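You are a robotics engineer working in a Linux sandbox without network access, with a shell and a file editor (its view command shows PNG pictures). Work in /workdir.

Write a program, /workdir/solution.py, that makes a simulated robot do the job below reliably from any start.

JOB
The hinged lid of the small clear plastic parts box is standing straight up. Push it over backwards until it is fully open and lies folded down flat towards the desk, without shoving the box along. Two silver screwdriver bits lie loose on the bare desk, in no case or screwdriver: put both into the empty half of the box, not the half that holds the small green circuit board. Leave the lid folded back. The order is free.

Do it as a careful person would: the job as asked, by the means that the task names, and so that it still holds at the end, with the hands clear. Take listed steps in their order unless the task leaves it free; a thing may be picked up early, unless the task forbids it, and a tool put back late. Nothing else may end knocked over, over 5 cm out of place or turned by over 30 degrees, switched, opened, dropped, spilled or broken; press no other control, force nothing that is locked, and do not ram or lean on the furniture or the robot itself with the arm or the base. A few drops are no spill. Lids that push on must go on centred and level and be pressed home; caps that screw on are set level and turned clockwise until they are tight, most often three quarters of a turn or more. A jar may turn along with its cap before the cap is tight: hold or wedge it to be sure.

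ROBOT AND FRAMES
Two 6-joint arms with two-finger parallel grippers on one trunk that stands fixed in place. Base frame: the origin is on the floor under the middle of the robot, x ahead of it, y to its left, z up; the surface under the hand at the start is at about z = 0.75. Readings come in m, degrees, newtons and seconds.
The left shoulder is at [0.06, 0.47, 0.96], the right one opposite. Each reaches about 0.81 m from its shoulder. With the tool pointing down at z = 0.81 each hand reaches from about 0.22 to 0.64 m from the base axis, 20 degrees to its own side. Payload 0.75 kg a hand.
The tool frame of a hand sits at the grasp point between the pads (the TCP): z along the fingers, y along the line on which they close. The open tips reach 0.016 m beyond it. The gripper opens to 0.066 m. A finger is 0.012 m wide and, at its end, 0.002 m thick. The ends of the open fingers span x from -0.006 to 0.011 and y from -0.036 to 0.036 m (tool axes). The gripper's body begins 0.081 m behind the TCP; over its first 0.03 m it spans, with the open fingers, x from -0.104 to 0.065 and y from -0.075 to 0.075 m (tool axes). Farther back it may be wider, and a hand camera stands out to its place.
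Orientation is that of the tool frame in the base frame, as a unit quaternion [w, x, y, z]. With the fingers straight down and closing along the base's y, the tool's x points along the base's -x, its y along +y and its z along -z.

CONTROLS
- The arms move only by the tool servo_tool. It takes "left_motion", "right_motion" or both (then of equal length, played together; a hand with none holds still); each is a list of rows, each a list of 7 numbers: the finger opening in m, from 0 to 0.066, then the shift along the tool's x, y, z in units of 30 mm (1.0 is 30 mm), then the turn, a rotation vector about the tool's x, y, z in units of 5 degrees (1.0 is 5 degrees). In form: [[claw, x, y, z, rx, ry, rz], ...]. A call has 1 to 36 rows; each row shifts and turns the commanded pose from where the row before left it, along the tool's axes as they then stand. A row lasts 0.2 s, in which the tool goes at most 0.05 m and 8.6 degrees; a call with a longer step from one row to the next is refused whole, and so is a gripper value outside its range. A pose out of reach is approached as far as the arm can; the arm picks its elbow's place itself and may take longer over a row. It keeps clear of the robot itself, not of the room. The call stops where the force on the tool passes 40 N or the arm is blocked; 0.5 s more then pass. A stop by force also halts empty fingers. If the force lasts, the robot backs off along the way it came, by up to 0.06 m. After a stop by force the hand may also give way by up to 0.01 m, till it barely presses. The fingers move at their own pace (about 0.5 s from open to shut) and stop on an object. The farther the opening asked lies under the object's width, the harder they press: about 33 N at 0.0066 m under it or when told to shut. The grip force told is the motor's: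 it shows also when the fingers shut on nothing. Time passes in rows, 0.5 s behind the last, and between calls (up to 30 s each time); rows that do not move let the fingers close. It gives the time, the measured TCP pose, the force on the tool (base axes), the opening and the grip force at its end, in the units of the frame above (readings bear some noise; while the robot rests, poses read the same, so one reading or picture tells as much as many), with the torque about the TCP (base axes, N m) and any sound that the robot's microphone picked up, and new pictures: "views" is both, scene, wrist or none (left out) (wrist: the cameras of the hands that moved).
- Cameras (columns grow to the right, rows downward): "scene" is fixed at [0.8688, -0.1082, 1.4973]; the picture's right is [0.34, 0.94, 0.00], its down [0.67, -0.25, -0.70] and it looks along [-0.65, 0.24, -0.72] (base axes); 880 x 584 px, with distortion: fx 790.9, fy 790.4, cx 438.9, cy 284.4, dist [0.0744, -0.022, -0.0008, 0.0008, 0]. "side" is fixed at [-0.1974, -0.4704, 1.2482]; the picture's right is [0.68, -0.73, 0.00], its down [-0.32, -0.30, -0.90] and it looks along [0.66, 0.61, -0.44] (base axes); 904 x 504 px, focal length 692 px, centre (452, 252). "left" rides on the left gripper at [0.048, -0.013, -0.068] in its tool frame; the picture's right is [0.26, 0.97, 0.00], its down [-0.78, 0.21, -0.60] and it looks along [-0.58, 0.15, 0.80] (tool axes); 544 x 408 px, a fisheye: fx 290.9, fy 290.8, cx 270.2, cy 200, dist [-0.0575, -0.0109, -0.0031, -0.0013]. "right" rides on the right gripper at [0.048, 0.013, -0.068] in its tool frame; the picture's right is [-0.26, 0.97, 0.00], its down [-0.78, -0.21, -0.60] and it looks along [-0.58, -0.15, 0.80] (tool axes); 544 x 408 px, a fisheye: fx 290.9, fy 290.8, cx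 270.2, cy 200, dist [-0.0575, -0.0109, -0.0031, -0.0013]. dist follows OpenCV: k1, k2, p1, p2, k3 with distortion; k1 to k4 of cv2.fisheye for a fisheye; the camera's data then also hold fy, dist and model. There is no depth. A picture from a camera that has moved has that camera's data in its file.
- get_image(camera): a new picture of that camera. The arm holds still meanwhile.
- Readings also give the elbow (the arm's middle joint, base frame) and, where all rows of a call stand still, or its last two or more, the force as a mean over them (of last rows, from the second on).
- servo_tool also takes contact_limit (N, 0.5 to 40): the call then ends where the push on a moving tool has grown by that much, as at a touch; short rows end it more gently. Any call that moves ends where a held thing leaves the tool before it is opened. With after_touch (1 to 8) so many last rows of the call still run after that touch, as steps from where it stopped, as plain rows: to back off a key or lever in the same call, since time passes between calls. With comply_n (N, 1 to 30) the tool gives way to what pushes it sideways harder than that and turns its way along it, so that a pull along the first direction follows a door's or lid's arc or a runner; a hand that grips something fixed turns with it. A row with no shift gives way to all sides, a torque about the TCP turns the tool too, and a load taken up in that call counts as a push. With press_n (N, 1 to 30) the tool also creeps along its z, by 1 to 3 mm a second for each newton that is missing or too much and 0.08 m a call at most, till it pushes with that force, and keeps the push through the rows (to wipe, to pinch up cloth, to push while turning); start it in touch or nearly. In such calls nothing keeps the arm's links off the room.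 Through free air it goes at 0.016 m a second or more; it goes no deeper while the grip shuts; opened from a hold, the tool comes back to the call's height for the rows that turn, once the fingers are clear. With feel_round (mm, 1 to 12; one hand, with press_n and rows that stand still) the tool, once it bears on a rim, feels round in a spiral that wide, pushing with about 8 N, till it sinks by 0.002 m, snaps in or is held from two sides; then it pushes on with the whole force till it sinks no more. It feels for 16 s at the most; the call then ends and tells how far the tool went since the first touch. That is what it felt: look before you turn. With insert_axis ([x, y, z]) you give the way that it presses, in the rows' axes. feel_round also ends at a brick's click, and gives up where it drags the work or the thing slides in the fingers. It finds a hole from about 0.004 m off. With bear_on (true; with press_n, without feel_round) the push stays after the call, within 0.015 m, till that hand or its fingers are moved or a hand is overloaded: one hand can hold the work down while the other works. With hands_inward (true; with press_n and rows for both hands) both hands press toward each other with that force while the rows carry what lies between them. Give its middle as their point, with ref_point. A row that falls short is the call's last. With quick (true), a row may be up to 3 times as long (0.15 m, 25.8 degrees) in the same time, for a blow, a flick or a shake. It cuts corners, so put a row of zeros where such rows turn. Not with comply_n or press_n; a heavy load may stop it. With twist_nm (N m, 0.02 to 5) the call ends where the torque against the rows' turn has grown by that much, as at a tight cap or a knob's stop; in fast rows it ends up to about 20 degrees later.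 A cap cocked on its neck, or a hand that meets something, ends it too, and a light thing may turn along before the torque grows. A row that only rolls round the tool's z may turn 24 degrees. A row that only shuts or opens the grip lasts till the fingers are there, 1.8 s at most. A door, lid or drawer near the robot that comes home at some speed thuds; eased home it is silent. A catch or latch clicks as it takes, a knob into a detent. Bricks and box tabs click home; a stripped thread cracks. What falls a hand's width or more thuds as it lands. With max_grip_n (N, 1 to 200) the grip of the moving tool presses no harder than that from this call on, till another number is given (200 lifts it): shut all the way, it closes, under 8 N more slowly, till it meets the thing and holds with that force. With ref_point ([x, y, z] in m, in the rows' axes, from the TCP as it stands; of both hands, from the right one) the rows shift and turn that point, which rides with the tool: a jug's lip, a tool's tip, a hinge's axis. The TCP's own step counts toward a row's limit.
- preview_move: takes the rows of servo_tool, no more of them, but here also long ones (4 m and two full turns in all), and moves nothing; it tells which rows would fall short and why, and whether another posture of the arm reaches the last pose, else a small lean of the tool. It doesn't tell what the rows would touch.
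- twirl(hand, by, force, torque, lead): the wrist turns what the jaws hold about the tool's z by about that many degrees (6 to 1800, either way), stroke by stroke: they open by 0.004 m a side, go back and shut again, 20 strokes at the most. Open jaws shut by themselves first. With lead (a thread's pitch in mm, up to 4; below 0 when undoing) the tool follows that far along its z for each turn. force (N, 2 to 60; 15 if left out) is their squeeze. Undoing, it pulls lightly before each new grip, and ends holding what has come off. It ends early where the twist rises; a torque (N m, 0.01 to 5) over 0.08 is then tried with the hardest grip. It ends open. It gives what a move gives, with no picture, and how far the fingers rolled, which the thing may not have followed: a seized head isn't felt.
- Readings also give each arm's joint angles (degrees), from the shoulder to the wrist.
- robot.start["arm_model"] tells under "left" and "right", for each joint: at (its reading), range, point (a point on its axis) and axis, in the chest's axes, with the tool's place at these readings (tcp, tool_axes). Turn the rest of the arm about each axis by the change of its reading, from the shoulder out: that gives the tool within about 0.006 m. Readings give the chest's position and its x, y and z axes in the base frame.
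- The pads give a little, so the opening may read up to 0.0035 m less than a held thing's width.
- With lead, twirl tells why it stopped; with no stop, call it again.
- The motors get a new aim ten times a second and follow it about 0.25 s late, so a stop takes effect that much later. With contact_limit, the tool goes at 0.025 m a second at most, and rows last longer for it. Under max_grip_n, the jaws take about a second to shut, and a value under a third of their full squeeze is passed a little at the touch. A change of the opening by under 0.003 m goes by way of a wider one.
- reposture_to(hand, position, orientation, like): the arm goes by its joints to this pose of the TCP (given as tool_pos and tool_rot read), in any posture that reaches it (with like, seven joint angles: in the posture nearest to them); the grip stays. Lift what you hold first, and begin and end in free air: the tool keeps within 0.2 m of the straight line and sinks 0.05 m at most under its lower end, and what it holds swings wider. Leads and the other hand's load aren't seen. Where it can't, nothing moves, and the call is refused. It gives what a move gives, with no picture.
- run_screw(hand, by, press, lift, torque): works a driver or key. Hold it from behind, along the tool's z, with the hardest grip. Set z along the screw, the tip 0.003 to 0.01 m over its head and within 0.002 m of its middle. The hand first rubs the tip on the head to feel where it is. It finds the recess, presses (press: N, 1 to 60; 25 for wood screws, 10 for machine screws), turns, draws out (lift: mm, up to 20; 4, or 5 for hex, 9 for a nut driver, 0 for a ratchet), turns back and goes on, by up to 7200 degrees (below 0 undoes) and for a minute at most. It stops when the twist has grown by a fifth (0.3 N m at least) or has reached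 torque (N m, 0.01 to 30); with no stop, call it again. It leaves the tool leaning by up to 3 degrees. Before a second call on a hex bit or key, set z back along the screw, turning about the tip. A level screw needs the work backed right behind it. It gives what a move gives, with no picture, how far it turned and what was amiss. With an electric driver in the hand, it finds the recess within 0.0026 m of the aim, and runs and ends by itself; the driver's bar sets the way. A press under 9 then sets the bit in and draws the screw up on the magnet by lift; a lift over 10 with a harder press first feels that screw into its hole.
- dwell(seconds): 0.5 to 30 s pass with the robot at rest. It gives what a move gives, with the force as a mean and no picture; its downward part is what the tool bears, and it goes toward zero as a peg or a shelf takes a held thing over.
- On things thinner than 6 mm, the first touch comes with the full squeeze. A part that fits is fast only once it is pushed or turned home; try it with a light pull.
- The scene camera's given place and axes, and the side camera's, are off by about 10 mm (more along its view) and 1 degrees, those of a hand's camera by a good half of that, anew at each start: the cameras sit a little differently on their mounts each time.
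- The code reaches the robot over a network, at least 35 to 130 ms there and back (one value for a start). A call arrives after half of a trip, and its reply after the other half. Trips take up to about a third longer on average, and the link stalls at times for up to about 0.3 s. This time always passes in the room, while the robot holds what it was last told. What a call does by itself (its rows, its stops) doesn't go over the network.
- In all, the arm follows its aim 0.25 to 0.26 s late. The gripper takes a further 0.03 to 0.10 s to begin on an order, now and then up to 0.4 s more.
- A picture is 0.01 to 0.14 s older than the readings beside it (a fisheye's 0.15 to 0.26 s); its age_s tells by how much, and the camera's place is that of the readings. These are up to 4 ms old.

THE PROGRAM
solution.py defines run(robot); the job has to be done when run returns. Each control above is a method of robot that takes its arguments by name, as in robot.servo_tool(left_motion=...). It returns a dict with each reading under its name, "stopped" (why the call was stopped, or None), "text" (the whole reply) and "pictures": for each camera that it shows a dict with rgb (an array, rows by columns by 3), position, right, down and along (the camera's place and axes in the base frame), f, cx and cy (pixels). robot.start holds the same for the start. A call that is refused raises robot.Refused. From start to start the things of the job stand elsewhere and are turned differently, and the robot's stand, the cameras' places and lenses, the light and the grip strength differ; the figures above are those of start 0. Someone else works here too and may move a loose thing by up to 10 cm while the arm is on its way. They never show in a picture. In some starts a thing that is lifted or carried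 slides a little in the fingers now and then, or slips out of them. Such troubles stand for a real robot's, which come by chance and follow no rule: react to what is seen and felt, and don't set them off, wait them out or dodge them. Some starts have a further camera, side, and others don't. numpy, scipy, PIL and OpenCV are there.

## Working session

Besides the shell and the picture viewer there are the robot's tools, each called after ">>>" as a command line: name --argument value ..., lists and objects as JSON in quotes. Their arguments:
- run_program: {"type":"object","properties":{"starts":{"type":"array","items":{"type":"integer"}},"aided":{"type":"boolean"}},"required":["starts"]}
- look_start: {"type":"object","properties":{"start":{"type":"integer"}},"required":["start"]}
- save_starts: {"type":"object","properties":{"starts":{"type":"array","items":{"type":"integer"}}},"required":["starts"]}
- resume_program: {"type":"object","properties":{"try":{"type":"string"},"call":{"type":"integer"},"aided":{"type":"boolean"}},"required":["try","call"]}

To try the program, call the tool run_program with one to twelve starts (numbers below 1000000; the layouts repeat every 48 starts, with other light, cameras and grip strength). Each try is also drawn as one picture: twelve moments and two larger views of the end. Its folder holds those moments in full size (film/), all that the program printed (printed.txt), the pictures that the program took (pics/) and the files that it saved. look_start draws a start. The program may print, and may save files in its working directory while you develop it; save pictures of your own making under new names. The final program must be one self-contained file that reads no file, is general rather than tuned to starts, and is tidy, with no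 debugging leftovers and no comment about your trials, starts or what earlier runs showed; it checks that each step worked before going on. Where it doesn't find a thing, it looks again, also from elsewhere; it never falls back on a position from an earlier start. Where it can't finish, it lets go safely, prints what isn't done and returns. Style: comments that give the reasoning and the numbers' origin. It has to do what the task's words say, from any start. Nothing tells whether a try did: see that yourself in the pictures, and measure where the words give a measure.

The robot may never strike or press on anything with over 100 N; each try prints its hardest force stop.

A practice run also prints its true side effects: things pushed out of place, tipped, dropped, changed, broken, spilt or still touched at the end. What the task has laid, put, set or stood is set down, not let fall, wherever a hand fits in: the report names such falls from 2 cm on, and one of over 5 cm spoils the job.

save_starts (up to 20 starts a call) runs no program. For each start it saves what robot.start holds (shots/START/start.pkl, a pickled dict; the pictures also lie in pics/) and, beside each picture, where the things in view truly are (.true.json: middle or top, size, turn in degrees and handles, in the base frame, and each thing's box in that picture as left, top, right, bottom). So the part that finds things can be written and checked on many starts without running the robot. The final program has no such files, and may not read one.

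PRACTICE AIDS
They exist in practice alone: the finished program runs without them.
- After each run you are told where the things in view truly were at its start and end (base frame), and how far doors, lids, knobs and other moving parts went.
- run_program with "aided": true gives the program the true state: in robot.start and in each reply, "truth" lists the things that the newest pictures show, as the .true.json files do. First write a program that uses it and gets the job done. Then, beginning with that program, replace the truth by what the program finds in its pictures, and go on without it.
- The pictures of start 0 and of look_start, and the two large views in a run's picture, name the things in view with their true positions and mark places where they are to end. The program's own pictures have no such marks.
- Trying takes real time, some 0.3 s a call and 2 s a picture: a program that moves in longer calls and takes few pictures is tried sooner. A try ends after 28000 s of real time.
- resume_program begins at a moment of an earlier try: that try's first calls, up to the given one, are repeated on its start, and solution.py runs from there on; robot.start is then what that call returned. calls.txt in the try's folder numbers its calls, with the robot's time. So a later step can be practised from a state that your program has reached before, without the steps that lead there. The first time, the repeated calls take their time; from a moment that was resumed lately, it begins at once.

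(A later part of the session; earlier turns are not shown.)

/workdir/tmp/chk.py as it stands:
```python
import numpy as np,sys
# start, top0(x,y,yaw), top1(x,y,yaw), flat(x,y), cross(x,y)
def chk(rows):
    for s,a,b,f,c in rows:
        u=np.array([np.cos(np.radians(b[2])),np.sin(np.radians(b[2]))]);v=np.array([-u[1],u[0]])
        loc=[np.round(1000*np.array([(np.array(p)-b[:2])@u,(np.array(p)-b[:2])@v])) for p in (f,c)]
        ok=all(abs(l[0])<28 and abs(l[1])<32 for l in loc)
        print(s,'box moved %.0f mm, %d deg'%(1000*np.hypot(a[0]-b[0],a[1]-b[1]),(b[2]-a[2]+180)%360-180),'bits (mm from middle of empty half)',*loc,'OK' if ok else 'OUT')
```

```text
truly, at the end (base frame, m): clear parts box lid middle [0.412, -0.174, 0.78], turned to 170.0 degrees (shut 0.0, open 170.0); 1.8 mm flat bit middle [0.411, -0.088, 0.754], turned 152.0 degrees; clear parts box top [0.425, -0.093, 0.752], turned 149.0 degrees; 1.8 mm cross bit middle [0.427, -0.106, 0.754], turned -32.0 degrees; chipped propeller blade middle [0.333, 0.348, 0.8], turned to -0.0 degrees (shut 0.0, open 360.0); rear left first propeller blade middle [0.352, 0.352, 0.799], turned to 0.0 degrees (shut 0.0, open 360.0); rear left motor middle [0.342, 0.377, 0.793], turned to 0.0 degrees (shut 0.0, open 360.0); rear left drone arm middle [0.357, 0.359, 0.784], turned to 0.0 degrees (shut 0.0, open 100.0); front left second propeller blade middle [0.459, 0.36, 0.821], turned to 0.0 degrees (shut 0.0, open 360.0); front left first propeller blade middle [0.46, 0.369, 0.819], turned to 0.0 degrees (shut 0.0, open 360.0); soldering station middle [0.435, -0.35, 0.796], turned 90.0 degrees; 4.8 mm nut driver bit middle [0.352, 0.325, 0.767], turned -89.0 degrees; front left motor middle [0.471, 0.388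, 0.814], turned to -0.0 degrees (shut 0.0, open 360.0); 5 mm nut driver bit middle [0.351, 0.316, 0.767], turned -89.0 degrees; 6 mm nut driver bit middle [0.35, 0.307, 0.767], turned -89.0 degrees; 5.5 mm nut driver bit middle [0.351, 0.298, 0.767], turned -89.0 degrees
truly, parts that move: clear parts box lid turns from 0 (shut) to 170 (open) degrees: 94.8 at the start, 94.8 to 170 on the way, 170 at the end; rear right second propeller blade turns from 0 (shut) to 360 (open) degrees: -0 at the start, -0 to -0 on the way, -0 at the end; tool roll pocket flap turns from 150 (shut) to 0 (open) degrees: -0 at the start, -0 to -0 on the way, -0 at the end; rear right first propeller blade turns from 0 (shut) to 360 (open) degrees: 0 at the start, 0 to 0 on the way, 0 at the end; rear right motor turns from 0 (shut) to 360 (open) degrees: 0 at the start, 0 to 0 on the way, 0 at the end; battery door turns from 75 (shut) to 0 (open) degrees: -0 at the start, -0 to -0 on the way, -0 at the end; front right second propeller blade turns from 0 (shut) to 360 (open) degrees: -0 at the start, -0 to -0 on the way, -0 at the end; rear right drone arm turns from 0 (shut) to 100 (open) degrees: 0 at the start, 0 to 0 on the way, 0 at the end
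Done: the lid lies flat and both bits are in the box.

start 754770: the program ran to its end; ended at 200 s after 145 calls; force stops 0; side effects: none; picture: runs/040_start754770/film.png
truly, at the start (base frame, m): clear parts box lid middle [0.353, -0.018, 0.811], turned to 94.8 degrees (shut 0.0, open 170.0); 1.8 mm flat bit middle [0.299, -0.177, 0.752], turned -60.0 degrees; clear parts box top [0.348, -0.069, 0.752], turned -42.0 degrees; 1.8 mm cross bit middle [0.506, 0.254, 0.752], turned 174.0 degrees; clear parts box middle [0.326, -0.049, 0.761], turned -42.0 degrees; front right second propeller blade middle [0.396, 0.232, 0.821], turned to -0.0 degrees (shut 0.0, open 360.0); temperature dial middle [0.403, -0.28, 0.775], turned to -0.0 degrees (shut -60.0, open 60.0); spare motor board middle [0.303, -0.027, 0.755], turned 49.0 degrees; rear right second propeller blade middle [0.263, 0.214, 0.8], turned to -0.0 degrees (shut 0.0, open 360.0); soldering station middle [0.335, -0.3, 0.796], turned 90.0 degrees; soldering iron middle [0.528, -0.223, 0.787], turned -90.0 degrees; pry tool middle [0.361, 0.162, 0.771], turned -90.0 degrees; soldering iron stand middle [0.521, -0.222, 0.777], turned -90.0 degrees; tool roll pocket flap middle [0.327, 0.091, 0.758], turned to -0.0 degrees (shut 150.0, open 0.0); front right motor middle [0.388, 0.262, 0.815], turned to 0.0 degrees (shut 0.0, open 360.0); rear right first propeller blade middle [0.289, 0.248, 0.8], turned to 0.0 degrees (shut 0.0, open 360.0)
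truly, at the end (base frame, m): clear parts box lid middle [0.375, 0.008, 0.78], turned to 170.0 degrees (shut 0.0, open 170.0); 1.8 mm flat bit middle [0.347, -0.055, 0.754], turned 139.0 degrees; clear parts box top [0.346, -0.069, 0.752], turned -42.0 degrees; 1.8 mm cross bit middle [0.358, -0.075, 0.754], turned -39.0 degrees; front left second propeller blade middle [0.359, 0.409, 0.821], turned to 0.0 degrees (shut 0.0, open 360.0); front left first propeller blade middle [0.36, 0.419, 0.819], turned to 0.0 degrees (shut 0.0, open 360.0); front left motor middle [0.371, 0.438, 0.814], turned to -0.0 degrees (shut 0.0, open 360.0); soldering station middle [0.335, -0.3, 0.796], turned 90.0 degrees; camera drone middle [0.337, 0.344, 0.789], turned -87.0 degrees; front left drone arm middle [0.367, 0.424, 0.8], turned to 0.0 degrees (shut 0.0, open 100.0); front right motor middle [0.388, 0.262, 0.815], turned to 0.0 degrees (shut 0.0, open 360.0); front right first propeller blade middle [0.413, 0.27, 0.821], turned to -0.0 degrees (shut 0.0, open 360.0); rear left first propeller blade middle [0.253, 0.402, 0.799], turned to 0.0 degrees (shut 0.0, open 360.0); front right drone arm middle [0.382, 0.276, 0.801], turned to 0.0 degrees (shut 0.0, open 100.0); drone camera middle [0.401, 0.354, 0.791], turned to 0.0 degrees (shut 0.0, open -85.0); chipped propeller blade middle [0.233, 0.398, 0.8], turned to -0.0 degrees (shut 0.0, open 360.0)
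truly, parts that move: clear parts box lid turns from 0 (shut) to 170 (open) degrees: 94.8 at the start, 94.8 to 170 on the way, 170 at the end; front right second propeller blade turns from 0 (shut) to 360 (open) degrees: -0 at the start, -0 to -0 on the way, -0 at the end; temperature dial turns from -60 (shut) to 60 (open) degrees: -0 at the start, -0 to -0 on the way, -0 at the end; rear right second propeller blade turns from 0 (shut) to 360 (open) degrees: -0 at the start, -0 to -0 on the way, -0 at the end; tool roll pocket flap turns from 150 (shut) to 0 (open) degrees: -0 at the start, -0 to -0 on the way, -0 at the end; front right motor turns from 0 (shut) to 360 (open) degrees: 0 at the start, 0 to 0 on the way, 0 at the end; rear right first propeller blade turns from 0 (shut) to 360 (open) degrees: 0 at the start, 0 to 0 on the way, 0 at the end; soldering station power button slides from 0 (shut) to 2 (open) mm: -0 at the start, -0 to -0 on the way, -0 at the end
Done: the lid lies flat and both bits are in the box.

start 671958: the program ran to its end; ended at 210 s after 139 calls; force stops 0; side effects: none; picture: runs/040_start671958/film.png
truly, at the start (base frame, m): clear parts box lid middle [0.403, 0.024, 0.811], turned to 94.8 degrees (shut 0.0, open 170.0); 1.8 mm flat bit middle [0.349, -0.127, 0.752], turned -60.0 degrees; clear parts box top [0.454, 0.027, 0.752], turned 57.0 degrees; 1.8 mm cross bit middle [0.556, 0.304, 0.752], turned 174.0 degrees; rear right second propeller blade middle [0.313, 0.264, 0.8], turned to -0.0 degrees (shut 0.0, open 360.0); soldering station middle [0.385, -0.25, 0.796], turned 90.0 degrees; rear right first propeller blade middle [0.339, 0.298, 0.8], turned to 0.0 degrees (shut 0.0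, open 360.0); front right second propeller blade middle [0.446, 0.282, 0.821], turned to -0.0 degrees (shut 0.0, open 360.0); rear right motor middle [0.312, 0.297, 0.794], turned to 0.0 degrees (shut 0.0, open 360.0); spare motor board middle [0.42, -0.024, 0.755], turned 147.0 degrees; tool roll pocket flap middle [0.377, 0.141, 0.758], turned to -0.0 degrees (shut 150.0, open 0.0); pry tool middle [0.411, 0.212, 0.771], turned -90.0 degrees; front right motor middle [0.438, 0.312, 0.815], turned to 0.0 degrees (shut 0.0, open 360.0); clear parts box middle [0.438, 0.002, 0.761], turned 57.0 degrees; battery door middle [0.341, 0.257, 0.76], turned to -0.0 degrees (shut 75.0, open 0.0); rear right drone arm middle [0.323, 0.319, 0.785], turned to 0.0 degrees (shut 0.0, open 100.0)
truly, at the end (base frame, m): clear parts box lid middle [0.372, 0.04, 0.78], turned to 170.0 degrees (shut 0.0, open 170.0); 1.8 mm flat bit middle [0.475, 0.036, 0.754], turned -145.0 degrees; clear parts box top [0.452, 0.024, 0.752], turned 57.0 degrees; 1.8 mm cross bit middle [0.454, 0.02, 0.754], turned 58.0 degrees; screw of the rear right first propeller blade middle [0.312, 0.298, 0.801], turned -90.0 degrees; rear right first propeller blade middle [0.339, 0.298, 0.8], turned to 0.0 degrees (shut 0.0, open 360.0); screw of the rear right second propeller blade middle [0.316, 0.29, 0.801], turned -90.0 degrees; soldering station plug middle [0.422, -0.46, 0.835], turned 180.0 degrees; screw of the front right first propeller blade middle [0.438, 0.315, 0.822], turned -90.0 degrees; rear right motor middle [0.312, 0.297, 0.794], turned to 0.0 degrees (shut 0.0, open 360.0); drone power button middle [0.374, 0.37, 0.786], slid to -0.0 (shut 0.0, open 0.001); rear right drone arm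 middle [0.323, 0.319, 0.785], turned to 0.0 degrees (shut 0.0, open 100.0); front right motor middle [0.438, 0.312, 0.815], turned to 0.0 degrees (shut 0.0, open 360.0); front left second propeller blade middle [0.409, 0.459, 0.821], turned to 0.0 degrees (shut 0.0, open 360.0); camera drone middle [0.387, 0.394, 0.789], turned -87.0 degrees; rear right second propeller blade middle [0.313, 0.264, 0.8], turned to -0.0 degrees (shut 0.0, open 360.0)
truly, parts that move: clear parts box lid turns from 0 (shut) to 170 (open) degrees: 94.8 at the start, 94.8 to 170 on the way, 170 at the end; rear right second propeller blade turns from 0 (shut) to 360 (open) degrees: -0 at the start, -0 to -0 on the way, -0 at the end; rear right first propeller blade turns from 0 (shut) to 360 (open) degrees: 0 at the start, 0 to 0 on the way, 0 at the end; front right second propeller blade turns from 0 (shut) to 360 (open) degrees: -0 at the start, -0 to -0 on the way, -0 at the end; rear right motor turns from 0 (shut) to 360 (open) degrees: 0 at the start, 0 to 0 on the way, 0 at the end; tool roll pocket flap turns from 150 (shut) to 0 (open) degrees: -0 at the start, -0 to -0 on the way, -0 at the end; front right motor turns from 0 (shut) to 360 (open) degrees: 0 at the start, 0 to 0 on the way, 0 at the end; battery door turns from 75 (shut) to 0 (open) degrees: -0 at the start, -0 to -0 on the way, -0 at the end
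Done: the lid lies flat and both bits are in the box.

start 687960: the program ran to its end; ended at 200 s after 137 calls; force stops 0; side effects: none; picture: runs/040_start687960/film.png
truly, at the start (base frame, m): clear parts box lid middle [0.431, -0.13, 0.811], turned to 94.8 degrees (shut 0.0, open 170.0); 1.8 mm flat bit middle [0.349, -0.227, 0.752], turned -60.0 degrees; clear parts box top [0.396, -0.093, 0.752], turned -172.0 degrees; 1.8 mm cross bit middle [0.556, 0.204, 0.752], turned 174.0 degrees; rear right second propeller blade middle [0.313, 0.164, 0.8], turned to -0.0 degrees (shut 0.0, open 360.0); tool roll pocket flap middle [0.377, 0.041, 0.758], turned to -0.0 degrees (shut 150.0, open 0.0); pry tool middle [0.411, 0.112, 0.771], turned -90.0 degrees; front right second propeller blade middle [0.446, 0.182, 0.821], turned to -0.0 degrees (shut 0.0, open 360.0); rear right first propeller blade middle [0.339, 0.198, 0.8], turned to 0.0 degrees (shut 0.0, open 360.0); rear right motor middle [0.312, 0.197, 0.794], turned to 0.0 degrees (shut 0.0, open 360.0); battery door middle [0.341, 0.157, 0.76], turned to -0.0 degrees (shut 75.0, open 0.0); front right motor middle [0.438, 0.212, 0.815], turned to 0.0 degrees (shut 0.0, open 360.0); drone top cover middle [0.411, 0.163, 0.766], turned 97.0 degrees; small bit case middle [0.458, 0.07, 0.757], turned -61.0 degrees; rear right drone arm middle [0.323, 0.219, 0.785], turned to 0.0 degrees (shut 0.0, open 100.0); front right first propeller blade middle [0.463, 0.22, 0.821], turned to -0.0 degrees (shut 0.0, open 360.0)
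truly, at the end (base frame, m): clear parts box lid middle [0.436, -0.164, 0.78], turned to 170.0 degrees (shut 0.0, open 170.0); 1.8 mm flat bit middle [0.385, -0.111, 0.754], turned 6.0 degrees; clear parts box top [0.396, -0.092, 0.752], turned -172.0 degrees; 1.8 mm cross bit middle [0.415, -0.103, 0.754], turned -162.0 degrees; front left second propeller blade middle [0.409, 0.359, 0.821], turned to 0.0 degrees (shut 0.0, open 360.0); front left first propeller blade middle [0.41, 0.369, 0.819], turned to 0.0 degrees (shut 0.0, open 360.0); rear left first propeller blade middle [0.303, 0.352, 0.799], turned to 0.0 degrees (shut 0.0, open 360.0); chipped propeller blade middle [0.283, 0.348, 0.8], turned to -0.0 degrees (shut 0.0, open 360.0); front left motor middle [0.421, 0.388, 0.814], turned to -0.0 degrees (shut 0.0, open 360.0); rear left motor middle [0.292, 0.377, 0.793], turned to 0.0 degrees (shut 0.0, open 360.0); soldering station middle [0.385, -0.35, 0.796], turned 90.0 degrees; rear left drone arm middle [0.307, 0.359, 0.784], turned to 0.0 degrees (shut 0.0, open 100.0); front left drone arm middle [0.417, 0.374, 0.8], turned to 0.0 degrees (shut 0.0, open 100.0); camera drone middle [0.387, 0.294, 0.789], turned -87.0 degrees; 4.8 mm nut driver bit middle [0.302, 0.325, 0.767], turned -89.0 degrees; 5 mm nut driver bit middle [0.301, 0.316, 0.767], turned -89.0 degrees
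truly, parts that move: clear parts box lid turns from 0 (shut) to 170 (open) degrees: 94.8 at the start, 94.8 to 170 on the way, 170 at the end; rear right second propeller blade turns from 0 (shut) to 360 (open) degrees: -0 at the start, -0 to -0 on the way, -0 at the end; tool roll pocket flap turns from 150 (shut) to 0 (open) degrees: -0 at the start, -0 to -0 on the way, -0 at the end; front right second propeller blade turns from 0 (shut) to 360 (open) degrees: -0 at the start, -0 to -0 on the way, -0 at the end; rear right first propeller blade turns from 0 (shut) to 360 (open) degrees: 0 at the start, 0 to 0 on the way, 0 at the end; rear right motor turns from 0 (shut) to 360 (open) degrees: 0 at the start, 0 to 0 on the way, 0 at the end; battery door turns from 75 (shut) to 0 (open) degrees: -0 at the start, -0 to -0 on the way, -0 at the end; front right motor turns from 0 (shut) to 360 (open) degrees: 0 at the start, 0 to 0 on the way, 0 at the end
Done: the lid lies flat and both bits are in the box.

start 110303: the program ran to its end; ended at 219 s after 146 calls; force stops 0; side effects: none; picture: runs/040_start110303/film.png
truly, at the start (base frame, m): clear parts box lid middle [0.491, -0.05, 0.811], turned to 94.8 degrees (shut 0.0, open 170.0); 1.8 mm flat bit middle [0.349, -0.127, 0.752], turned -60.0 degrees; clear parts box top [0.44, -0.05, 0.752], turned -126.0 degrees; 1.8 mm cross bit middle [0.556, 0.304, 0.752], turned 174.0 degrees; front right second propeller blade middle [0.446, 0.282, 0.821], turned to -0.0 degrees (shut 0.0, open 360.0); rear right second propeller blade middle [0.313, 0.264, 0.8], turned to -0.0 degrees (shut 0.0, open 360.0); pry tool middle [0.411, 0.212, 0.771], turned -90.0 degrees; rear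 right first propeller blade middle [0.339, 0.298, 0.8], turned to 0.0 degrees (shut 0.0, open 360.0); front right motor middle [0.438, 0.312, 0.815], turned to 0.0 degrees (shut 0.0, open 360.0); tool roll pocket flap middle [0.377, 0.141, 0.758], turned to -0.0 degrees (shut 150.0, open 0.0); front right first propeller blade middle [0.463, 0.32, 0.821], turned to -0.0 degrees (shut 0.0, open 360.0); rear right motor middle [0.312, 0.297, 0.794], turned to 0.0 degrees (shut 0.0, open 360.0); soldering station middle [0.385, -0.25, 0.796], turned 90.0 degrees; drone top cover middle [0.41, 0.263, 0.766], turned 97.0 degrees; battery door middle [0.341, 0.257, 0.76], turned to -0.0 degrees (shut 75.0, open 0.0); small bit case middle [0.458, 0.17, 0.757], turned -61.0 degrees
truly, at the end (base frame, m): clear parts box lid middle [0.52, -0.068, 0.78], turned to 170.0 degrees (shut 0.0, open 170.0); 1.8 mm flat bit middle [0.44, -0.042, 0.754], turned 54.0 degrees; clear parts box top [0.441, -0.048, 0.752], turned -126.0 degrees; 1.8 mm cross bit middle [0.433, -0.059, 0.754], turned -124.0 degrees; soldering station plug middle [0.422, -0.46, 0.835], turned -180.0 degrees; rear right first propeller blade middle [0.339, 0.298, 0.8], turned to 0.0 degrees (shut 0.0, open 360.0); rear right motor middle [0.312, 0.297, 0.794], turned to 0.0 degrees (shut 0.0, open 360.0); rear right drone arm middle [0.323, 0.319, 0.785], turned to 0.0 degrees (shut 0.0, open 100.0); front left second propeller blade middle [0.409, 0.46, 0.821], turned to 0.0 degrees (shut 0.0, open 360.0); rear left first propeller blade middle [0.302, 0.452, 0.799], turned to 0.0 degrees (shut 0.0, open 360.0); front right motor middle [0.438, 0.312, 0.815], turned to 0.0 degrees (shut 0.0, open 360.0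); camera drone middle [0.387, 0.395, 0.789], turned -87.0 degrees; chipped propeller blade middle [0.283, 0.448, 0.8], turned to -0.0 degrees (shut 0.0, open 360.0); rear right second propeller blade middle [0.313, 0.264, 0.8], turned to -0.0 degrees (shut 0.0, open 360.0); front left first propeller blade middle [0.41, 0.469, 0.819], turned to 0.0 degrees (shut 0.0, open 360.0); front right drone arm middle [0.432, 0.326, 0.801], turned to 0.0 degrees (shut 0.0, open 100.0)
truly, parts that move: clear parts box lid turns from 0 (shut) to 170 (open) degrees: 94.8 at the start, 94.8 to 170 on the way, 170 at the end; front right second propeller blade turns from 0 (shut) to 360 (open) degrees: -0 at the start, -0 to -0 on the way, -0 at the end; rear right second propeller blade turns from 0 (shut) to 360 (open) degrees: -0 at the start, -0 to -0 on the way, -0 at the end; rear right first propeller blade turns from 0 (shut) to 360 (open) degrees: 0 at the start, 0 to 0 on the way, 0 at the end; front right motor turns from 0 (shut) to 360 (open) degrees: 0 at the start, 0 to 0 on the way, 0 at the end; tool roll pocket flap turns from 150 (shut) to 0 (open) degrees: -0 at the start, -0 to -0 on the way, -0 at the end; front right first propeller blade turns from 0 (shut) to 360 (open) degrees: -0 at the start, -0 to -0 on the way, -0 at the end; rear right motor turns from 0 (shut) to 360 (open) degrees: 0 at the start, 0 to 0 on the way, 0 at the end
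Done: the lid lies flat and both bits are in the box.

start 808254: the program ran to its end; ended at 242 s after 168 calls; force stops 0; side effects: none; picture: runs/040_start808254/film.png
truly, at the start (base frame, m): clear parts box lid middle [0.527, -0.094, 0.811], turned to 94.8 degrees (shut 0.0, open 170.0); 1.8 mm flat bit middle [0.349, -0.227, 0.752], turned -60.0 degrees; clear parts box top [0.505, -0.14, 0.752], turned -61.0 degrees; 1.8 mm cross bit middle [0.556, 0.204, 0.752], turned 174.0 degrees; rear right second propeller blade middle [0.313, 0.164, 0.8], turned to -0.0 degrees (shut 0.0, open 360.0); front right second propeller blade middle [0.446, 0.182, 0.821], turned to -0.0 degrees (shut 0.0, open 360.0); rear right first propeller blade middle [0.339, 0.198, 0.8], turned to 0.0 degrees (shut 0.0, open 360.0); rear right motor middle [0.312, 0.197, 0.794], turned to 0.0 degrees (shut 0.0, open 360.0); pry tool middle [0.411, 0.112, 0.771], turned -90.0 degrees; front right motor middle [0.438, 0.212, 0.815], turned to 0.0 degrees (shut 0.0, open 360.0); battery door middle [0.341, 0.157, 0.76], turned to -0.0 degrees (shut 75.0, open 0.0); tool roll pocket flap middle [0.377, 0.041, 0.758], turned to -0.0 degrees (shut 150.0, open 0.0); rear right drone arm middle [0.323, 0.219, 0.785], turned to 0.0 degrees (shut 0.0, open 100.0); front right first propeller blade middle [0.463, 0.22, 0.821], turned to -0.0 degrees (shut 0.0, open 360.0); drone top cover middle [0.411, 0.163, 0.766], turned 97.0 degrees; front right drone arm middle [0.432, 0.226, 0.801], turned to 0.0 degrees (shut 0.0, open 100.0)
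truly, at the end (base frame, m): clear parts box lid middle [0.554, -0.074, 0.78], turned to 170.0 degrees (shut 0.0, open 170.0); 1.8 mm flat bit middle [0.512, -0.149, 0.754], turned -62.0 degrees; clear parts box top [0.502, -0.137, 0.752], turned -60.0 degrees; 1.8 mm cross bit middle [0.503, -0.126, 0.754], turned -58.0 degrees; front left second propeller blade middle [0.409, 0.359, 0.821], turned to 0.0 degrees (shut 0.0, open 360.0); front left first propeller blade middle [0.41, 0.369, 0.819], turned to 0.0 degrees (shut 0.0, open 360.0); rear left first propeller blade middle [0.303, 0.352, 0.799], turned to 0.0 degrees (shut 0.0, open 360.0); chipped propeller blade middle [0.283, 0.348, 0.8], turned to -0.0 degrees (shut 0.0, open 360.0); front left motor middle [0.421, 0.388, 0.814], turned to -0.0 degrees (shut 0.0, open 360.0); soldering station middle [0.385, -0.35, 0.796], turned 90.0 degrees; rear left motor middle [0.292, 0.377, 0.793], turned to 0.0 degrees (shut 0.0, open 360.0); rear left drone arm middle [0.307, 0.359, 0.784], turned to 0.0 degrees (shut 0.0, open 100.0); front left drone arm middle [0.417, 0.374, 0.8], turned to 0.0 degrees (shut 0.0, open 100.0); camera drone middle [0.387, 0.294, 0.789], turned -87.0 degrees; 4.8 mm nut driver bit middle [0.302, 0.325, 0.767], turned -89.0 degrees; 5 mm nut driver bit middle [0.301, 0.316, 0.767], turned -89.0 degrees
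truly, parts that move: clear parts box lid turns from 0 (shut) to 170 (open) degrees: 94.8 at the start, 94.8 to 170 on the way, 170 at the end; rear right second propeller blade turns from 0 (shut) to 360 (open) degrees: -0 at the start, -0 to -0 on the way, -0 at the end; front right second propeller blade turns from 0 (shut) to 360 (open) degrees: -0 at the start, -0 to -0 on the way, -0 at the end; rear right first propeller blade turns from 0 (shut) to 360 (open) degrees: 0 at the start, 0 to 0 on the way, 0 at the end; rear right motor turns from 0 (shut) to 360 (open) degrees: 0 at the start, 0 to 0 on the way, 0 at the end; front right motor turns from 0 (shut) to 360 (open) degrees: 0 at the start, 0 to 0 on the way, 0 at the end; battery door turns from 75 (shut) to 0 (open) degrees: -0 at the start, -0 to -0 on the way, -0 at the end; tool roll pocket flap turns from 150 (shut) to 0 (open) degrees: -0 at the start, -0 to -0 on the way, -0 at the end
Done: the lid lies flat and both bits are in the box.

start 169511: the program ran to its end; ended at 247 s after 165 calls; force stops 0; side effects: none; picture: runs/040_start169511/film.png
truly, at the start (base frame, m): clear parts box lid middle [0.298, -0.064, 0.811], turned to 95.4 degrees (shut 0.0, open 170.0); 1.8 mm flat bit middle [0.349, -0.177, 0.752], turned -60.0 degrees; clear parts box top [0.332, -0.026, 0.752], turned 103.0 degrees; 1.8 mm cross bit middle [0.556, 0.254, 0.752], turned 174.0 degrees; rear right second propeller blade middle [0.313, 0.214, 0.8], turned to -0.0 degrees (shut 0.0, open 360.0); rear right first propeller blade middle [0.339, 0.248, 0.8], turned to 0.0 degrees (shut 0.0, open 360.0); rear right motor middle [0.312, 0.247, 0.794], turned to 0.0 degrees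 (shut 0.0, open 360.0); tool roll pocket flap middle [0.377, 0.091, 0.758], turned to -0.0 degrees (shut 150.0, open 0.0); soldering station middle [0.385, -0.3, 0.796], turned 90.0 degrees; front right second propeller blade middle [0.446, 0.232, 0.821], turned to -0.0 degrees (shut 0.0, open 360.0); spare motor board middle [0.344, -0.086, 0.755], turned -167.0 degrees; pry tool middle [0.411, 0.162, 0.771], turned -90.0 degrees; clear parts box middle [0.338, -0.055, 0.761], turned 103.0 degrees; battery door middle [0.341, 0.207, 0.76], turned to -0.0 degrees (shut 75.0, open 0.0); rear right drone arm middle [0.323, 0.269, 0.785], turned to 0.0 degrees (shut 0.0, open 100.0); front right motor middle [0.438, 0.262, 0.815], turned to 0.0 degrees (shut 0.0, open 360.0)
truly, at the end (base frame, m): clear parts box lid middle [0.263, -0.074, 0.78], turned to 170.0 degrees (shut 0.0, open 170.0); 1.8 mm flat bit middle [0.311, -0.016, 0.754], turned -77.0 degrees; clear parts box top [0.329, -0.026, 0.752], turned 104.0 degrees; 1.8 mm cross bit middle [0.323, -0.031, 0.754], turned 100.0 degrees; front left second propeller blade middle [0.409, 0.409, 0.821], turned to 0.0 degrees (shut 0.0, open 360.0); front left first propeller blade middle [0.41, 0.419, 0.819], turned to 0.0 degrees (shut 0.0, open 360.0); rear left first propeller blade middle [0.303, 0.402, 0.799], turned to 0.0 degrees (shut 0.0, open 360.0); chipped propeller blade middle [0.283, 0.398, 0.8], turned to -0.0 degrees (shut 0.0, open 360.0); soldering station middle [0.385, -0.3, 0.796], turned 90.0 degrees; front left motor middle [0.421, 0.438, 0.814], turned to -0.0 degrees (shut 0.0, open 360.0); rear left motor middle [0.292, 0.427, 0.793], turned to 0.0 degrees (shut 0.0, open 360.0);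 camera drone middle [0.387, 0.344, 0.789], turned -87.0 degrees; rear left drone arm middle [0.307, 0.409, 0.784], turned to 0.0 degrees (shut 0.0, open 100.0); front left drone arm middle [0.417, 0.424, 0.8], turned to 0.0 degrees (shut 0.0, open 100.0); 6 mm nut driver bit middle [0.3, 0.357, 0.767], turned -89.0 degrees; 5 mm nut driver bit middle [0.301, 0.366, 0.767], turned -89.0 degrees
truly, parts that move: clear parts box lid turns from 0 (shut) to 170 (open) degrees: 95.4 at the start, 95.4 to 170 on the way, 170 at the end; rear right second propeller blade turns from 0 (shut) to 360 (open) degrees: -0 at the start, -0 to -0 on the way, -0 at the end; rear right first propeller blade turns from 0 (shut) to 360 (open) degrees: 0 at the start, 0 to 0 on the way, 0 at the end; rear right motor turns from 0 (shut) to 360 (open) degrees: 0 at the start, 0 to 0 on the way, 0 at the end; tool roll pocket flap turns from 150 (shut) to 0 (open) degrees: -0 at the start, -0 to -0 on the way, -0 at the end; front right second propeller blade turns from 0 (shut) to 360 (open) degrees: -0 at the start, -0 to -0 on the way, -0 at the end; battery door turns from 75 (shut) to 0 (open) degrees: -0 at the start, -0 to -0 on the way, -0 at the end; rear right drone arm turns from 0 (shut) to 100 (open) degrees: 0 at the start, 0 to 0 on the way, 0 at the end
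Done: the lid lies flat and both bits are in the box.
```

```bash
cd /workdir/tmp && python -c "
from chk import chk
chk([
(498920,(.413,-.079,145),(.413,-.077,145),(.393,-.074),(.422,-.085)),
(131965,(.382,-.047,-21),(.379,-.046,-21),(.375,-.053),(.398,-.047)),
(658543,(.327,.01,164),(.329,.008,164),(.316,-.003),(.338,.011)),
(731891,(.44,-.072,-100),(.439,-.071,-100),(.433,-.063),(.458,-.084)),
(124416,(.313,-.012,-179),(.314,-.012,-179),(.301,-.013),(.331,-.017)),
(959604,(.424,-.093,149),(.425,-.093,149),(.411,-.088),(.427,-.106)),
(754770,(.348,-.069,-42),(.346,-.069,-42),(.347,-.055),(.358,-.075)),
(671958,(.454,.027,57),(.452,.024,57),(.475,.036),(.454,.02)),
(687960,(.396,-.093,-172),(.396,-.092,-172),(.385,-.111),(.415,-.103)),
(110303,(.44,-.05,-126),(.441,-.048,-126),(.44,-.042),(.433,-.059)),
(808254,(.505,-.14,-61),(.502,-.137,-60),(.512,-.149),(.503,-.126)),
(169511,(.332,-.026,103),(.329,-.026,104),(.311,-.016),(.323,-.031)),
])
"
```

```text
498920 box moved 2 mm, 0 deg bits (mm from middle of empty half) [18.  9.] [-12.   1.] OK
131965 box moved 3 mm, 0 deg bits (mm from middle of empty half) [-1. -8.] [18.  6.] OK
658543 box moved 3 mm, 0 deg bits (mm from middle of empty half) [ 9. 14.] [-8. -5.] OK
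731891 box moved 1 mm, 0 deg bits (mm from middle of empty half) [-7. -7.] [10. 21.] OK
124416 box moved 1 mm, 0 deg bits (mm from middle of empty half) [13.  1.] [-17.   5.] OK
959604 box moved 1 mm, 0 deg bits (mm from middle of empty half) [15.  3.] [-8. 10.] OK
754770 box moved 2 mm, 0 deg bits (mm from middle of empty half) [-9. 11.] [13.  4.] OK
671958 box moved 4 mm, 0 deg bits (mm from middle of empty half) [ 23. -13.] [-2. -4.] OK
687960 box moved 1 mm, 0 deg bits (mm from middle of empty half) [14. 17.] [-17.  14.] OK
110303 box moved 2 mm, 0 deg bits (mm from middle of empty half) [-4. -4.] [14. -0.] OK
808254 box moved 4 mm, 1 deg bits (mm from middle of empty half) [15.  3.] [-9.  6.] OK
169511 box moved 3 mm, 1 deg bits (mm from middle of empty half) [14. 15.] [-3.  7.] OK
```

View /workdir/runs/040_start124416/film.png

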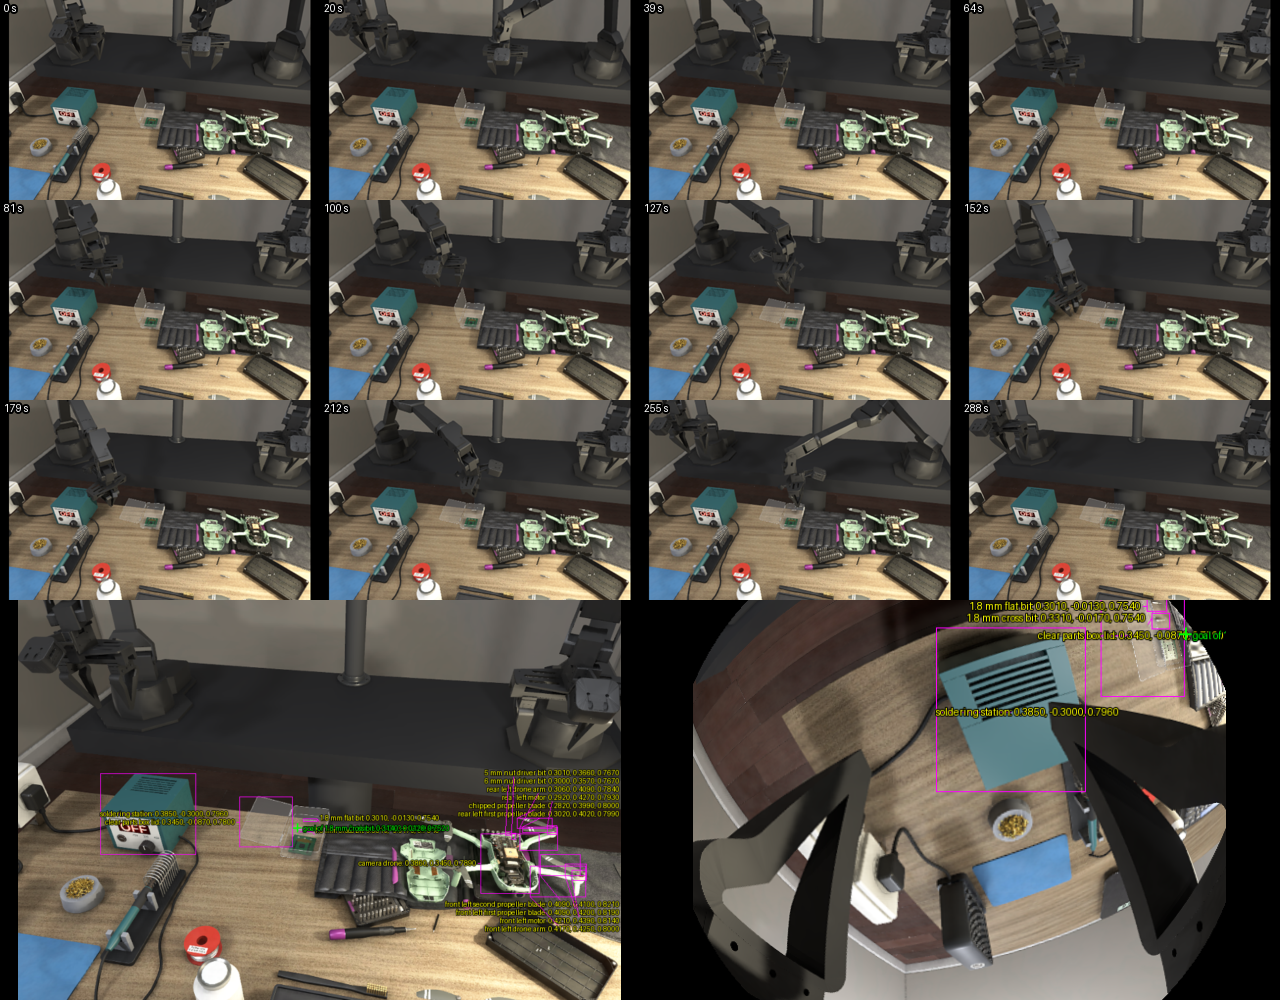

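>>> run_program --starts '[380551,405082,283203,483039,822989,637633,902097,654041,921308,490630,823984,265959]'

```text
start 380551: the program ran to its end; ended at 196 s after 134 calls; force stops 0; side effects: none; picture: runs/041_start380551/film.png
truly, at the start (base frame, m): clear parts box lid middle [0.31, -0.054, 0.811], turned to 94.0 degrees (shut 0.0, open 170.0); 1.8 mm flat bit middle [0.299, -0.177, 0.752], turned -60.0 degrees; clear parts box top [0.334, -0.099, 0.752], turned -7.0 degrees; 1.8 mm cross bit middle [0.506, 0.254, 0.752], turned 174.0 degrees; front right second propeller blade middle [0.396, 0.232, 0.821], turned to -0.0 degrees (shut 0.0, open 360.0); rear right second propeller blade middle [0.263, 0.214, 0.8], turned to -0.0 degrees (shut 0.0, open 360.0); pry tool middle [0.361, 0.162, 0.771], turned -90.0 degrees; front right motor middle [0.388, 0.262, 0.815], turned to 0.0 degrees (shut 0.0, open 360.0); tool roll pocket flap middle [0.327, 0.091, 0.758], turned to -0.0 degrees (shut 150.0, open 0.0); rear right first propeller blade middle [0.289, 0.248, 0.8], turned to 0.0 degrees (shut 0.0, open 360.0); front right first propeller blade middle [0.413, 0.27, 0.821], turned to -0.0 degrees (shut 0.0, open 360.0); rear right motor middle [0.262, 0.247, 0.794], turned to 0.0 degrees (shut 0.0, open 360.0); small bit case middle [0.408, 0.12, 0.757], turned -61.0 degrees; 3.2 mm hex bit middle [0.443, 0.104, 0.765], turned -61.0 degrees; 2.7 mm hex bit middle [0.439, 0.132, 0.765], turned -61.0 degrees; front right drone arm middle [0.382, 0.276, 0.801], turned to 0.0 degrees (shut 0.0, open 100.0)
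truly, at the end (base frame, m): clear parts box lid middle [0.314, -0.02, 0.78], turned to 170.0 degrees (shut 0.0, open 170.0); 1.8 mm flat bit middle [0.33, -0.095, 0.754], turned -10.0 degrees; clear parts box top [0.333, -0.099, 0.752], turned -8.0 degrees; 1.8 mm cross bit middle [0.338, -0.105, 0.754], turned -14.0 degrees; front left second propeller blade middle [0.359, 0.409, 0.821], turned to 0.0 degrees (shut 0.0, open 360.0); front left first propeller blade middle [0.36, 0.419, 0.819], turned to 0.0 degrees (shut 0.0, open 360.0); front left motor middle [0.371, 0.438, 0.814], turned to -0.0 degrees (shut 0.0, open 360.0); front left drone arm middle [0.367, 0.424, 0.8], turned to 0.0 degrees (shut 0.0, open 100.0); soldering station middle [0.335, -0.3, 0.796], turned 90.0 degrees; camera drone middle [0.337, 0.344, 0.789], turned -87.0 degrees; front right first propeller blade middle [0.413, 0.27, 0.821], turned to -0.0 degrees (shut 0.0, open 360.0); front right motor middle [0.388, 0.262, 0.815], turned to 0.0 degrees (shut 0.0, open 360.0); drone camera middle [0.401, 0.354, 0.791], turned to 0.0 degrees (shut 0.0, open -85.0); front right drone arm middle [0.382, 0.276, 0.801], turned to 0.0 degrees (shut 0.0, open 100.0); rear left first propeller blade middle [0.253, 0.402, 0.799], turned to 0.0 degrees (shut 0.0, open 360.0); soldering station plug middle [0.372, -0.51, 0.835], turned 180.0 degrees
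truly, parts that move: clear parts box lid turns from 0 (shut) to 170 (open) degrees: 94 at the start, 94 to 170 on the way, 170 at the end; front right second propeller blade turns from 0 (shut) to 360 (open) degrees: -0 at the start, -0 to -0 on the way, -0 at the end; rear right second propeller blade turns from 0 (shut) to 360 (open) degrees: -0 at the start, -0 to -0 on the way, -0 at the end; front right motor turns from 0 (shut) to 360 (open) degrees: 0 at the start, 0 to 0 on the way, 0 at the end; tool roll pocket flap turns from 150 (shut) to 0 (open) degrees: -0 at the start, -0 to -0 on the way, -0 at the end; rear right first propeller blade turns from 0 (shut) to 360 (open) degrees: 0 at the start, 0 to 0 on the way, 0 at the end; front right first propeller blade turns from 0 (shut) to 360 (open) degrees: -0 at the start, -0 to -0 on the way, -0 at the end; rear right motor turns from 0 (shut) to 360 (open) degrees: 0 at the start, 0 to 0 on the way, 0 at the end
Done: the lid lies flat and both bits are in the box.

start 405082: the program ran to its end; ended at 318 s after 214 calls; force stops 0; side effects: none; picture: runs/041_start405082/film.png
truly, at the start (base frame, m): clear parts box lid middle [0.371, -0.148, 0.811], turned to 95.0 degrees (shut 0.0, open 170.0); 1.8 mm flat bit middle [0.349, -0.227, 0.752], turned -60.0 degrees; clear parts box top [0.329, -0.119, 0.752], turned -159.0 degrees; 1.8 mm cross bit middle [0.556, 0.204, 0.752], turned 174.0 degrees; rear right second propeller blade middle [0.313, 0.164, 0.8], turned to -0.0 degrees (shut 0.0, open 360.0); front right second propeller blade middle [0.446, 0.182, 0.821], turned to -0.0 degrees (shut 0.0, open 360.0); rear right first propeller blade middle [0.339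, 0.198, 0.8], turned to 0.0 degrees (shut 0.0, open 360.0); pry tool middle [0.411, 0.112, 0.771], turned -90.0 degrees; tool roll pocket flap middle [0.377, 0.041, 0.758], turned to -0.0 degrees (shut 150.0, open 0.0); rear right motor middle [0.312, 0.197, 0.794], turned to 0.0 degrees (shut 0.0, open 360.0); battery door middle [0.341, 0.157, 0.76], turned to -0.0 degrees (shut 75.0, open 0.0); front right motor middle [0.438, 0.212, 0.815], turned to 0.0 degrees (shut 0.0, open 360.0); drone top cover middle [0.411, 0.163, 0.766], turned 97.0 degrees; rear right drone arm middle [0.323, 0.219, 0.785], turned to 0.0 degrees (shut 0.0, open 100.0); small bit case middle [0.458, 0.07, 0.757], turned -61.0 degrees; front right first propeller blade middle [0.463, 0.22, 0.821], turned to -0.0 degrees (shut 0.0, open 360.0)
truly, at the end (base frame, m): clear parts box lid middle [0.382, -0.181, 0.78], turned to 170.0 degrees (shut 0.0, open 170.0); 1.8 mm flat bit middle [0.321, -0.124, 0.754], turned -159.0 degrees; clear parts box top [0.329, -0.12, 0.752], turned -160.0 degrees; 1.8 mm cross bit middle [0.342, -0.128, 0.754], turned 29.0 degrees; front left second propeller blade middle [0.409, 0.359, 0.821], turned to 0.0 degrees (shut 0.0, open 360.0); front left first propeller blade middle [0.41, 0.369, 0.819], turned to 0.0 degrees (shut 0.0, open 360.0); rear left first propeller blade middle [0.303, 0.352, 0.799], turned to 0.0 degrees (shut 0.0, open 360.0); chipped propeller blade middle [0.283, 0.348, 0.8], turned to -0.0 degrees (shut 0.0, open 360.0); front left motor middle [0.421, 0.388, 0.814], turned to -0.0 degrees (shut 0.0, open 360.0); rear left motor middle [0.292, 0.377, 0.793], turned to 0.0 degrees (shut 0.0, open 360.0); soldering station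 middle [0.385, -0.35, 0.796], turned 90.0 degrees; rear left drone arm middle [0.307, 0.359, 0.784], turned to 0.0 degrees (shut 0.0, open 100.0); front left drone arm middle [0.417, 0.374, 0.8], turned to 0.0 degrees (shut 0.0, open 100.0); camera drone middle [0.387, 0.294, 0.789], turned -87.0 degrees; 4.8 mm nut driver bit middle [0.302, 0.325, 0.767], turned -89.0 degrees; 5 mm nut driver bit middle [0.301, 0.316, 0.767], turned -89.0 degrees
truly, parts that move: clear parts box lid turns from 0 (shut) to 170 (open) degrees: 95 at the start, 64.8 to 170 on the way, 170 at the end; rear right second propeller blade turns from 0 (shut) to 360 (open) degrees: -0 at the start, -0 to -0 on the way, -0 at the end; front right second propeller blade turns from 0 (shut) to 360 (open) degrees: -0 at the start, -0 to -0 on the way, -0 at the end; rear right first propeller blade turns from 0 (shut) to 360 (open) degrees: 0 at the start, 0 to 0 on the way, 0 at the end; tool roll pocket flap turns from 150 (shut) to 0 (open) degrees: -0 at the start, -0 to -0 on the way, -0 at the end; rear right motor turns from 0 (shut) to 360 (open) degrees: 0 at the start, 0 to 0 on the way, 0 at the end; battery door turns from 75 (shut) to 0 (open) degrees: -0 at the start, -0 to -0 on the way, -0 at the end; front right motor turns from 0 (shut) to 360 (open) degrees: 0 at the start, 0 to 0 on the way, 0 at the end
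Done: the lid lies flat and both bits are in the box.

start 283203: the program ran to its end; ended at 262 s after 171 calls; force stops 0; side effects: none; picture: runs/041_start283203/film.png
truly, at the start (base frame, m): clear parts box lid middle [0.425, -0.037, 0.811], turned to 94.8 degrees (shut 0.0, open 170.0); 1.8 mm flat bit middle [0.349, -0.177, 0.752], turned -60.0 degrees; clear parts box top [0.469, -0.011, 0.752], turned 85.0 degrees; 1.8 mm cross bit middle [0.556, 0.254, 0.752], turned 174.0 degrees; rear right second propeller blade middle [0.313, 0.214, 0.8], turned to -0.0 degrees (shut 0.0, open 360.0); front right second propeller blade middle [0.446, 0.232, 0.821], turned to -0.0 degrees (shut 0.0, open 360.0); rear right first propeller blade middle [0.339, 0.248, 0.8], turned to 0.0 degrees (shut 0.0, open 360.0); tool roll pocket flap middle [0.377, 0.091, 0.758], turned to -0.0 degrees (shut 150.0, open 0.0); pry tool middle [0.411, 0.162, 0.771], turned -90.0 degrees; rear right motor middle [0.312, 0.247, 0.794], turned to 0.0 degrees (shut 0.0, open 360.0); front right motor middle [0.438, 0.262, 0.815], turned to 0.0 degrees (shut 0.0, open 360.0); battery door middle [0.341, 0.207, 0.76], turned to -0.0 degrees (shut 75.0, open 0.0); front right first propeller blade middle [0.463, 0.27, 0.821], turned to -0.0 degrees (shut 0.0, open 360.0); rear right drone arm middle [0.323, 0.269, 0.785], turned to 0.0 degrees (shut 0.0, open 100.0); drone top cover middle [0.411, 0.213, 0.766], turned 97.0 degrees; small bit case middle [0.458, 0.12, 0.757], turned -61.0 degrees
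truly, at the end (base frame, m): clear parts box lid middle [0.39, -0.034, 0.78], turned to 170.0 degrees (shut 0.0, open 170.0); 1.8 mm flat bit middle [0.452, 0.007, 0.754], turned -95.0 degrees; clear parts box top [0.469, -0.011, 0.752], turned 85.0 degrees; 1.8 mm cross bit middle [0.474, -0.015, 0.754], turned 87.0 degrees; front left second propeller blade middle [0.409, 0.409, 0.821], turned to 0.0 degrees (shut 0.0, open 360.0); front left first propeller blade middle [0.41, 0.419, 0.819], turned to 0.0 degrees (shut 0.0, open 360.0); rear left first propeller blade middle [0.303, 0.402, 0.799], turned to 0.0 degrees (shut 0.0, open 360.0); chipped propeller blade middle [0.283, 0.398, 0.8], turned to -0.0 degrees (shut 0.0, open 360.0); soldering station middle [0.385, -0.3, 0.796], turned 90.0 degrees; camera drone middle [0.387, 0.344, 0.789], turned -87.0 degrees; front left motor middle [0.421, 0.438, 0.814], turned to -0.0 degrees (shut 0.0, open 360.0); rear left drone arm middle [0.307, 0.409, 0.784], turned to 0.0 degrees (shut 0.0, open 100.0); front left drone arm middle [0.417, 0.424, 0.8], turned to 0.0 degrees (shut 0.0, open 100.0); rear right first propeller blade middle [0.339, 0.248, 0.8], turned to 0.0 degrees (shut 0.0, open 360.0); 6 mm nut driver bit middle [0.3, 0.357, 0.767], turned -89.0 degrees; 5.5 mm nut driver bit middle [0.301, 0.348, 0.767], turned -89.0 degrees
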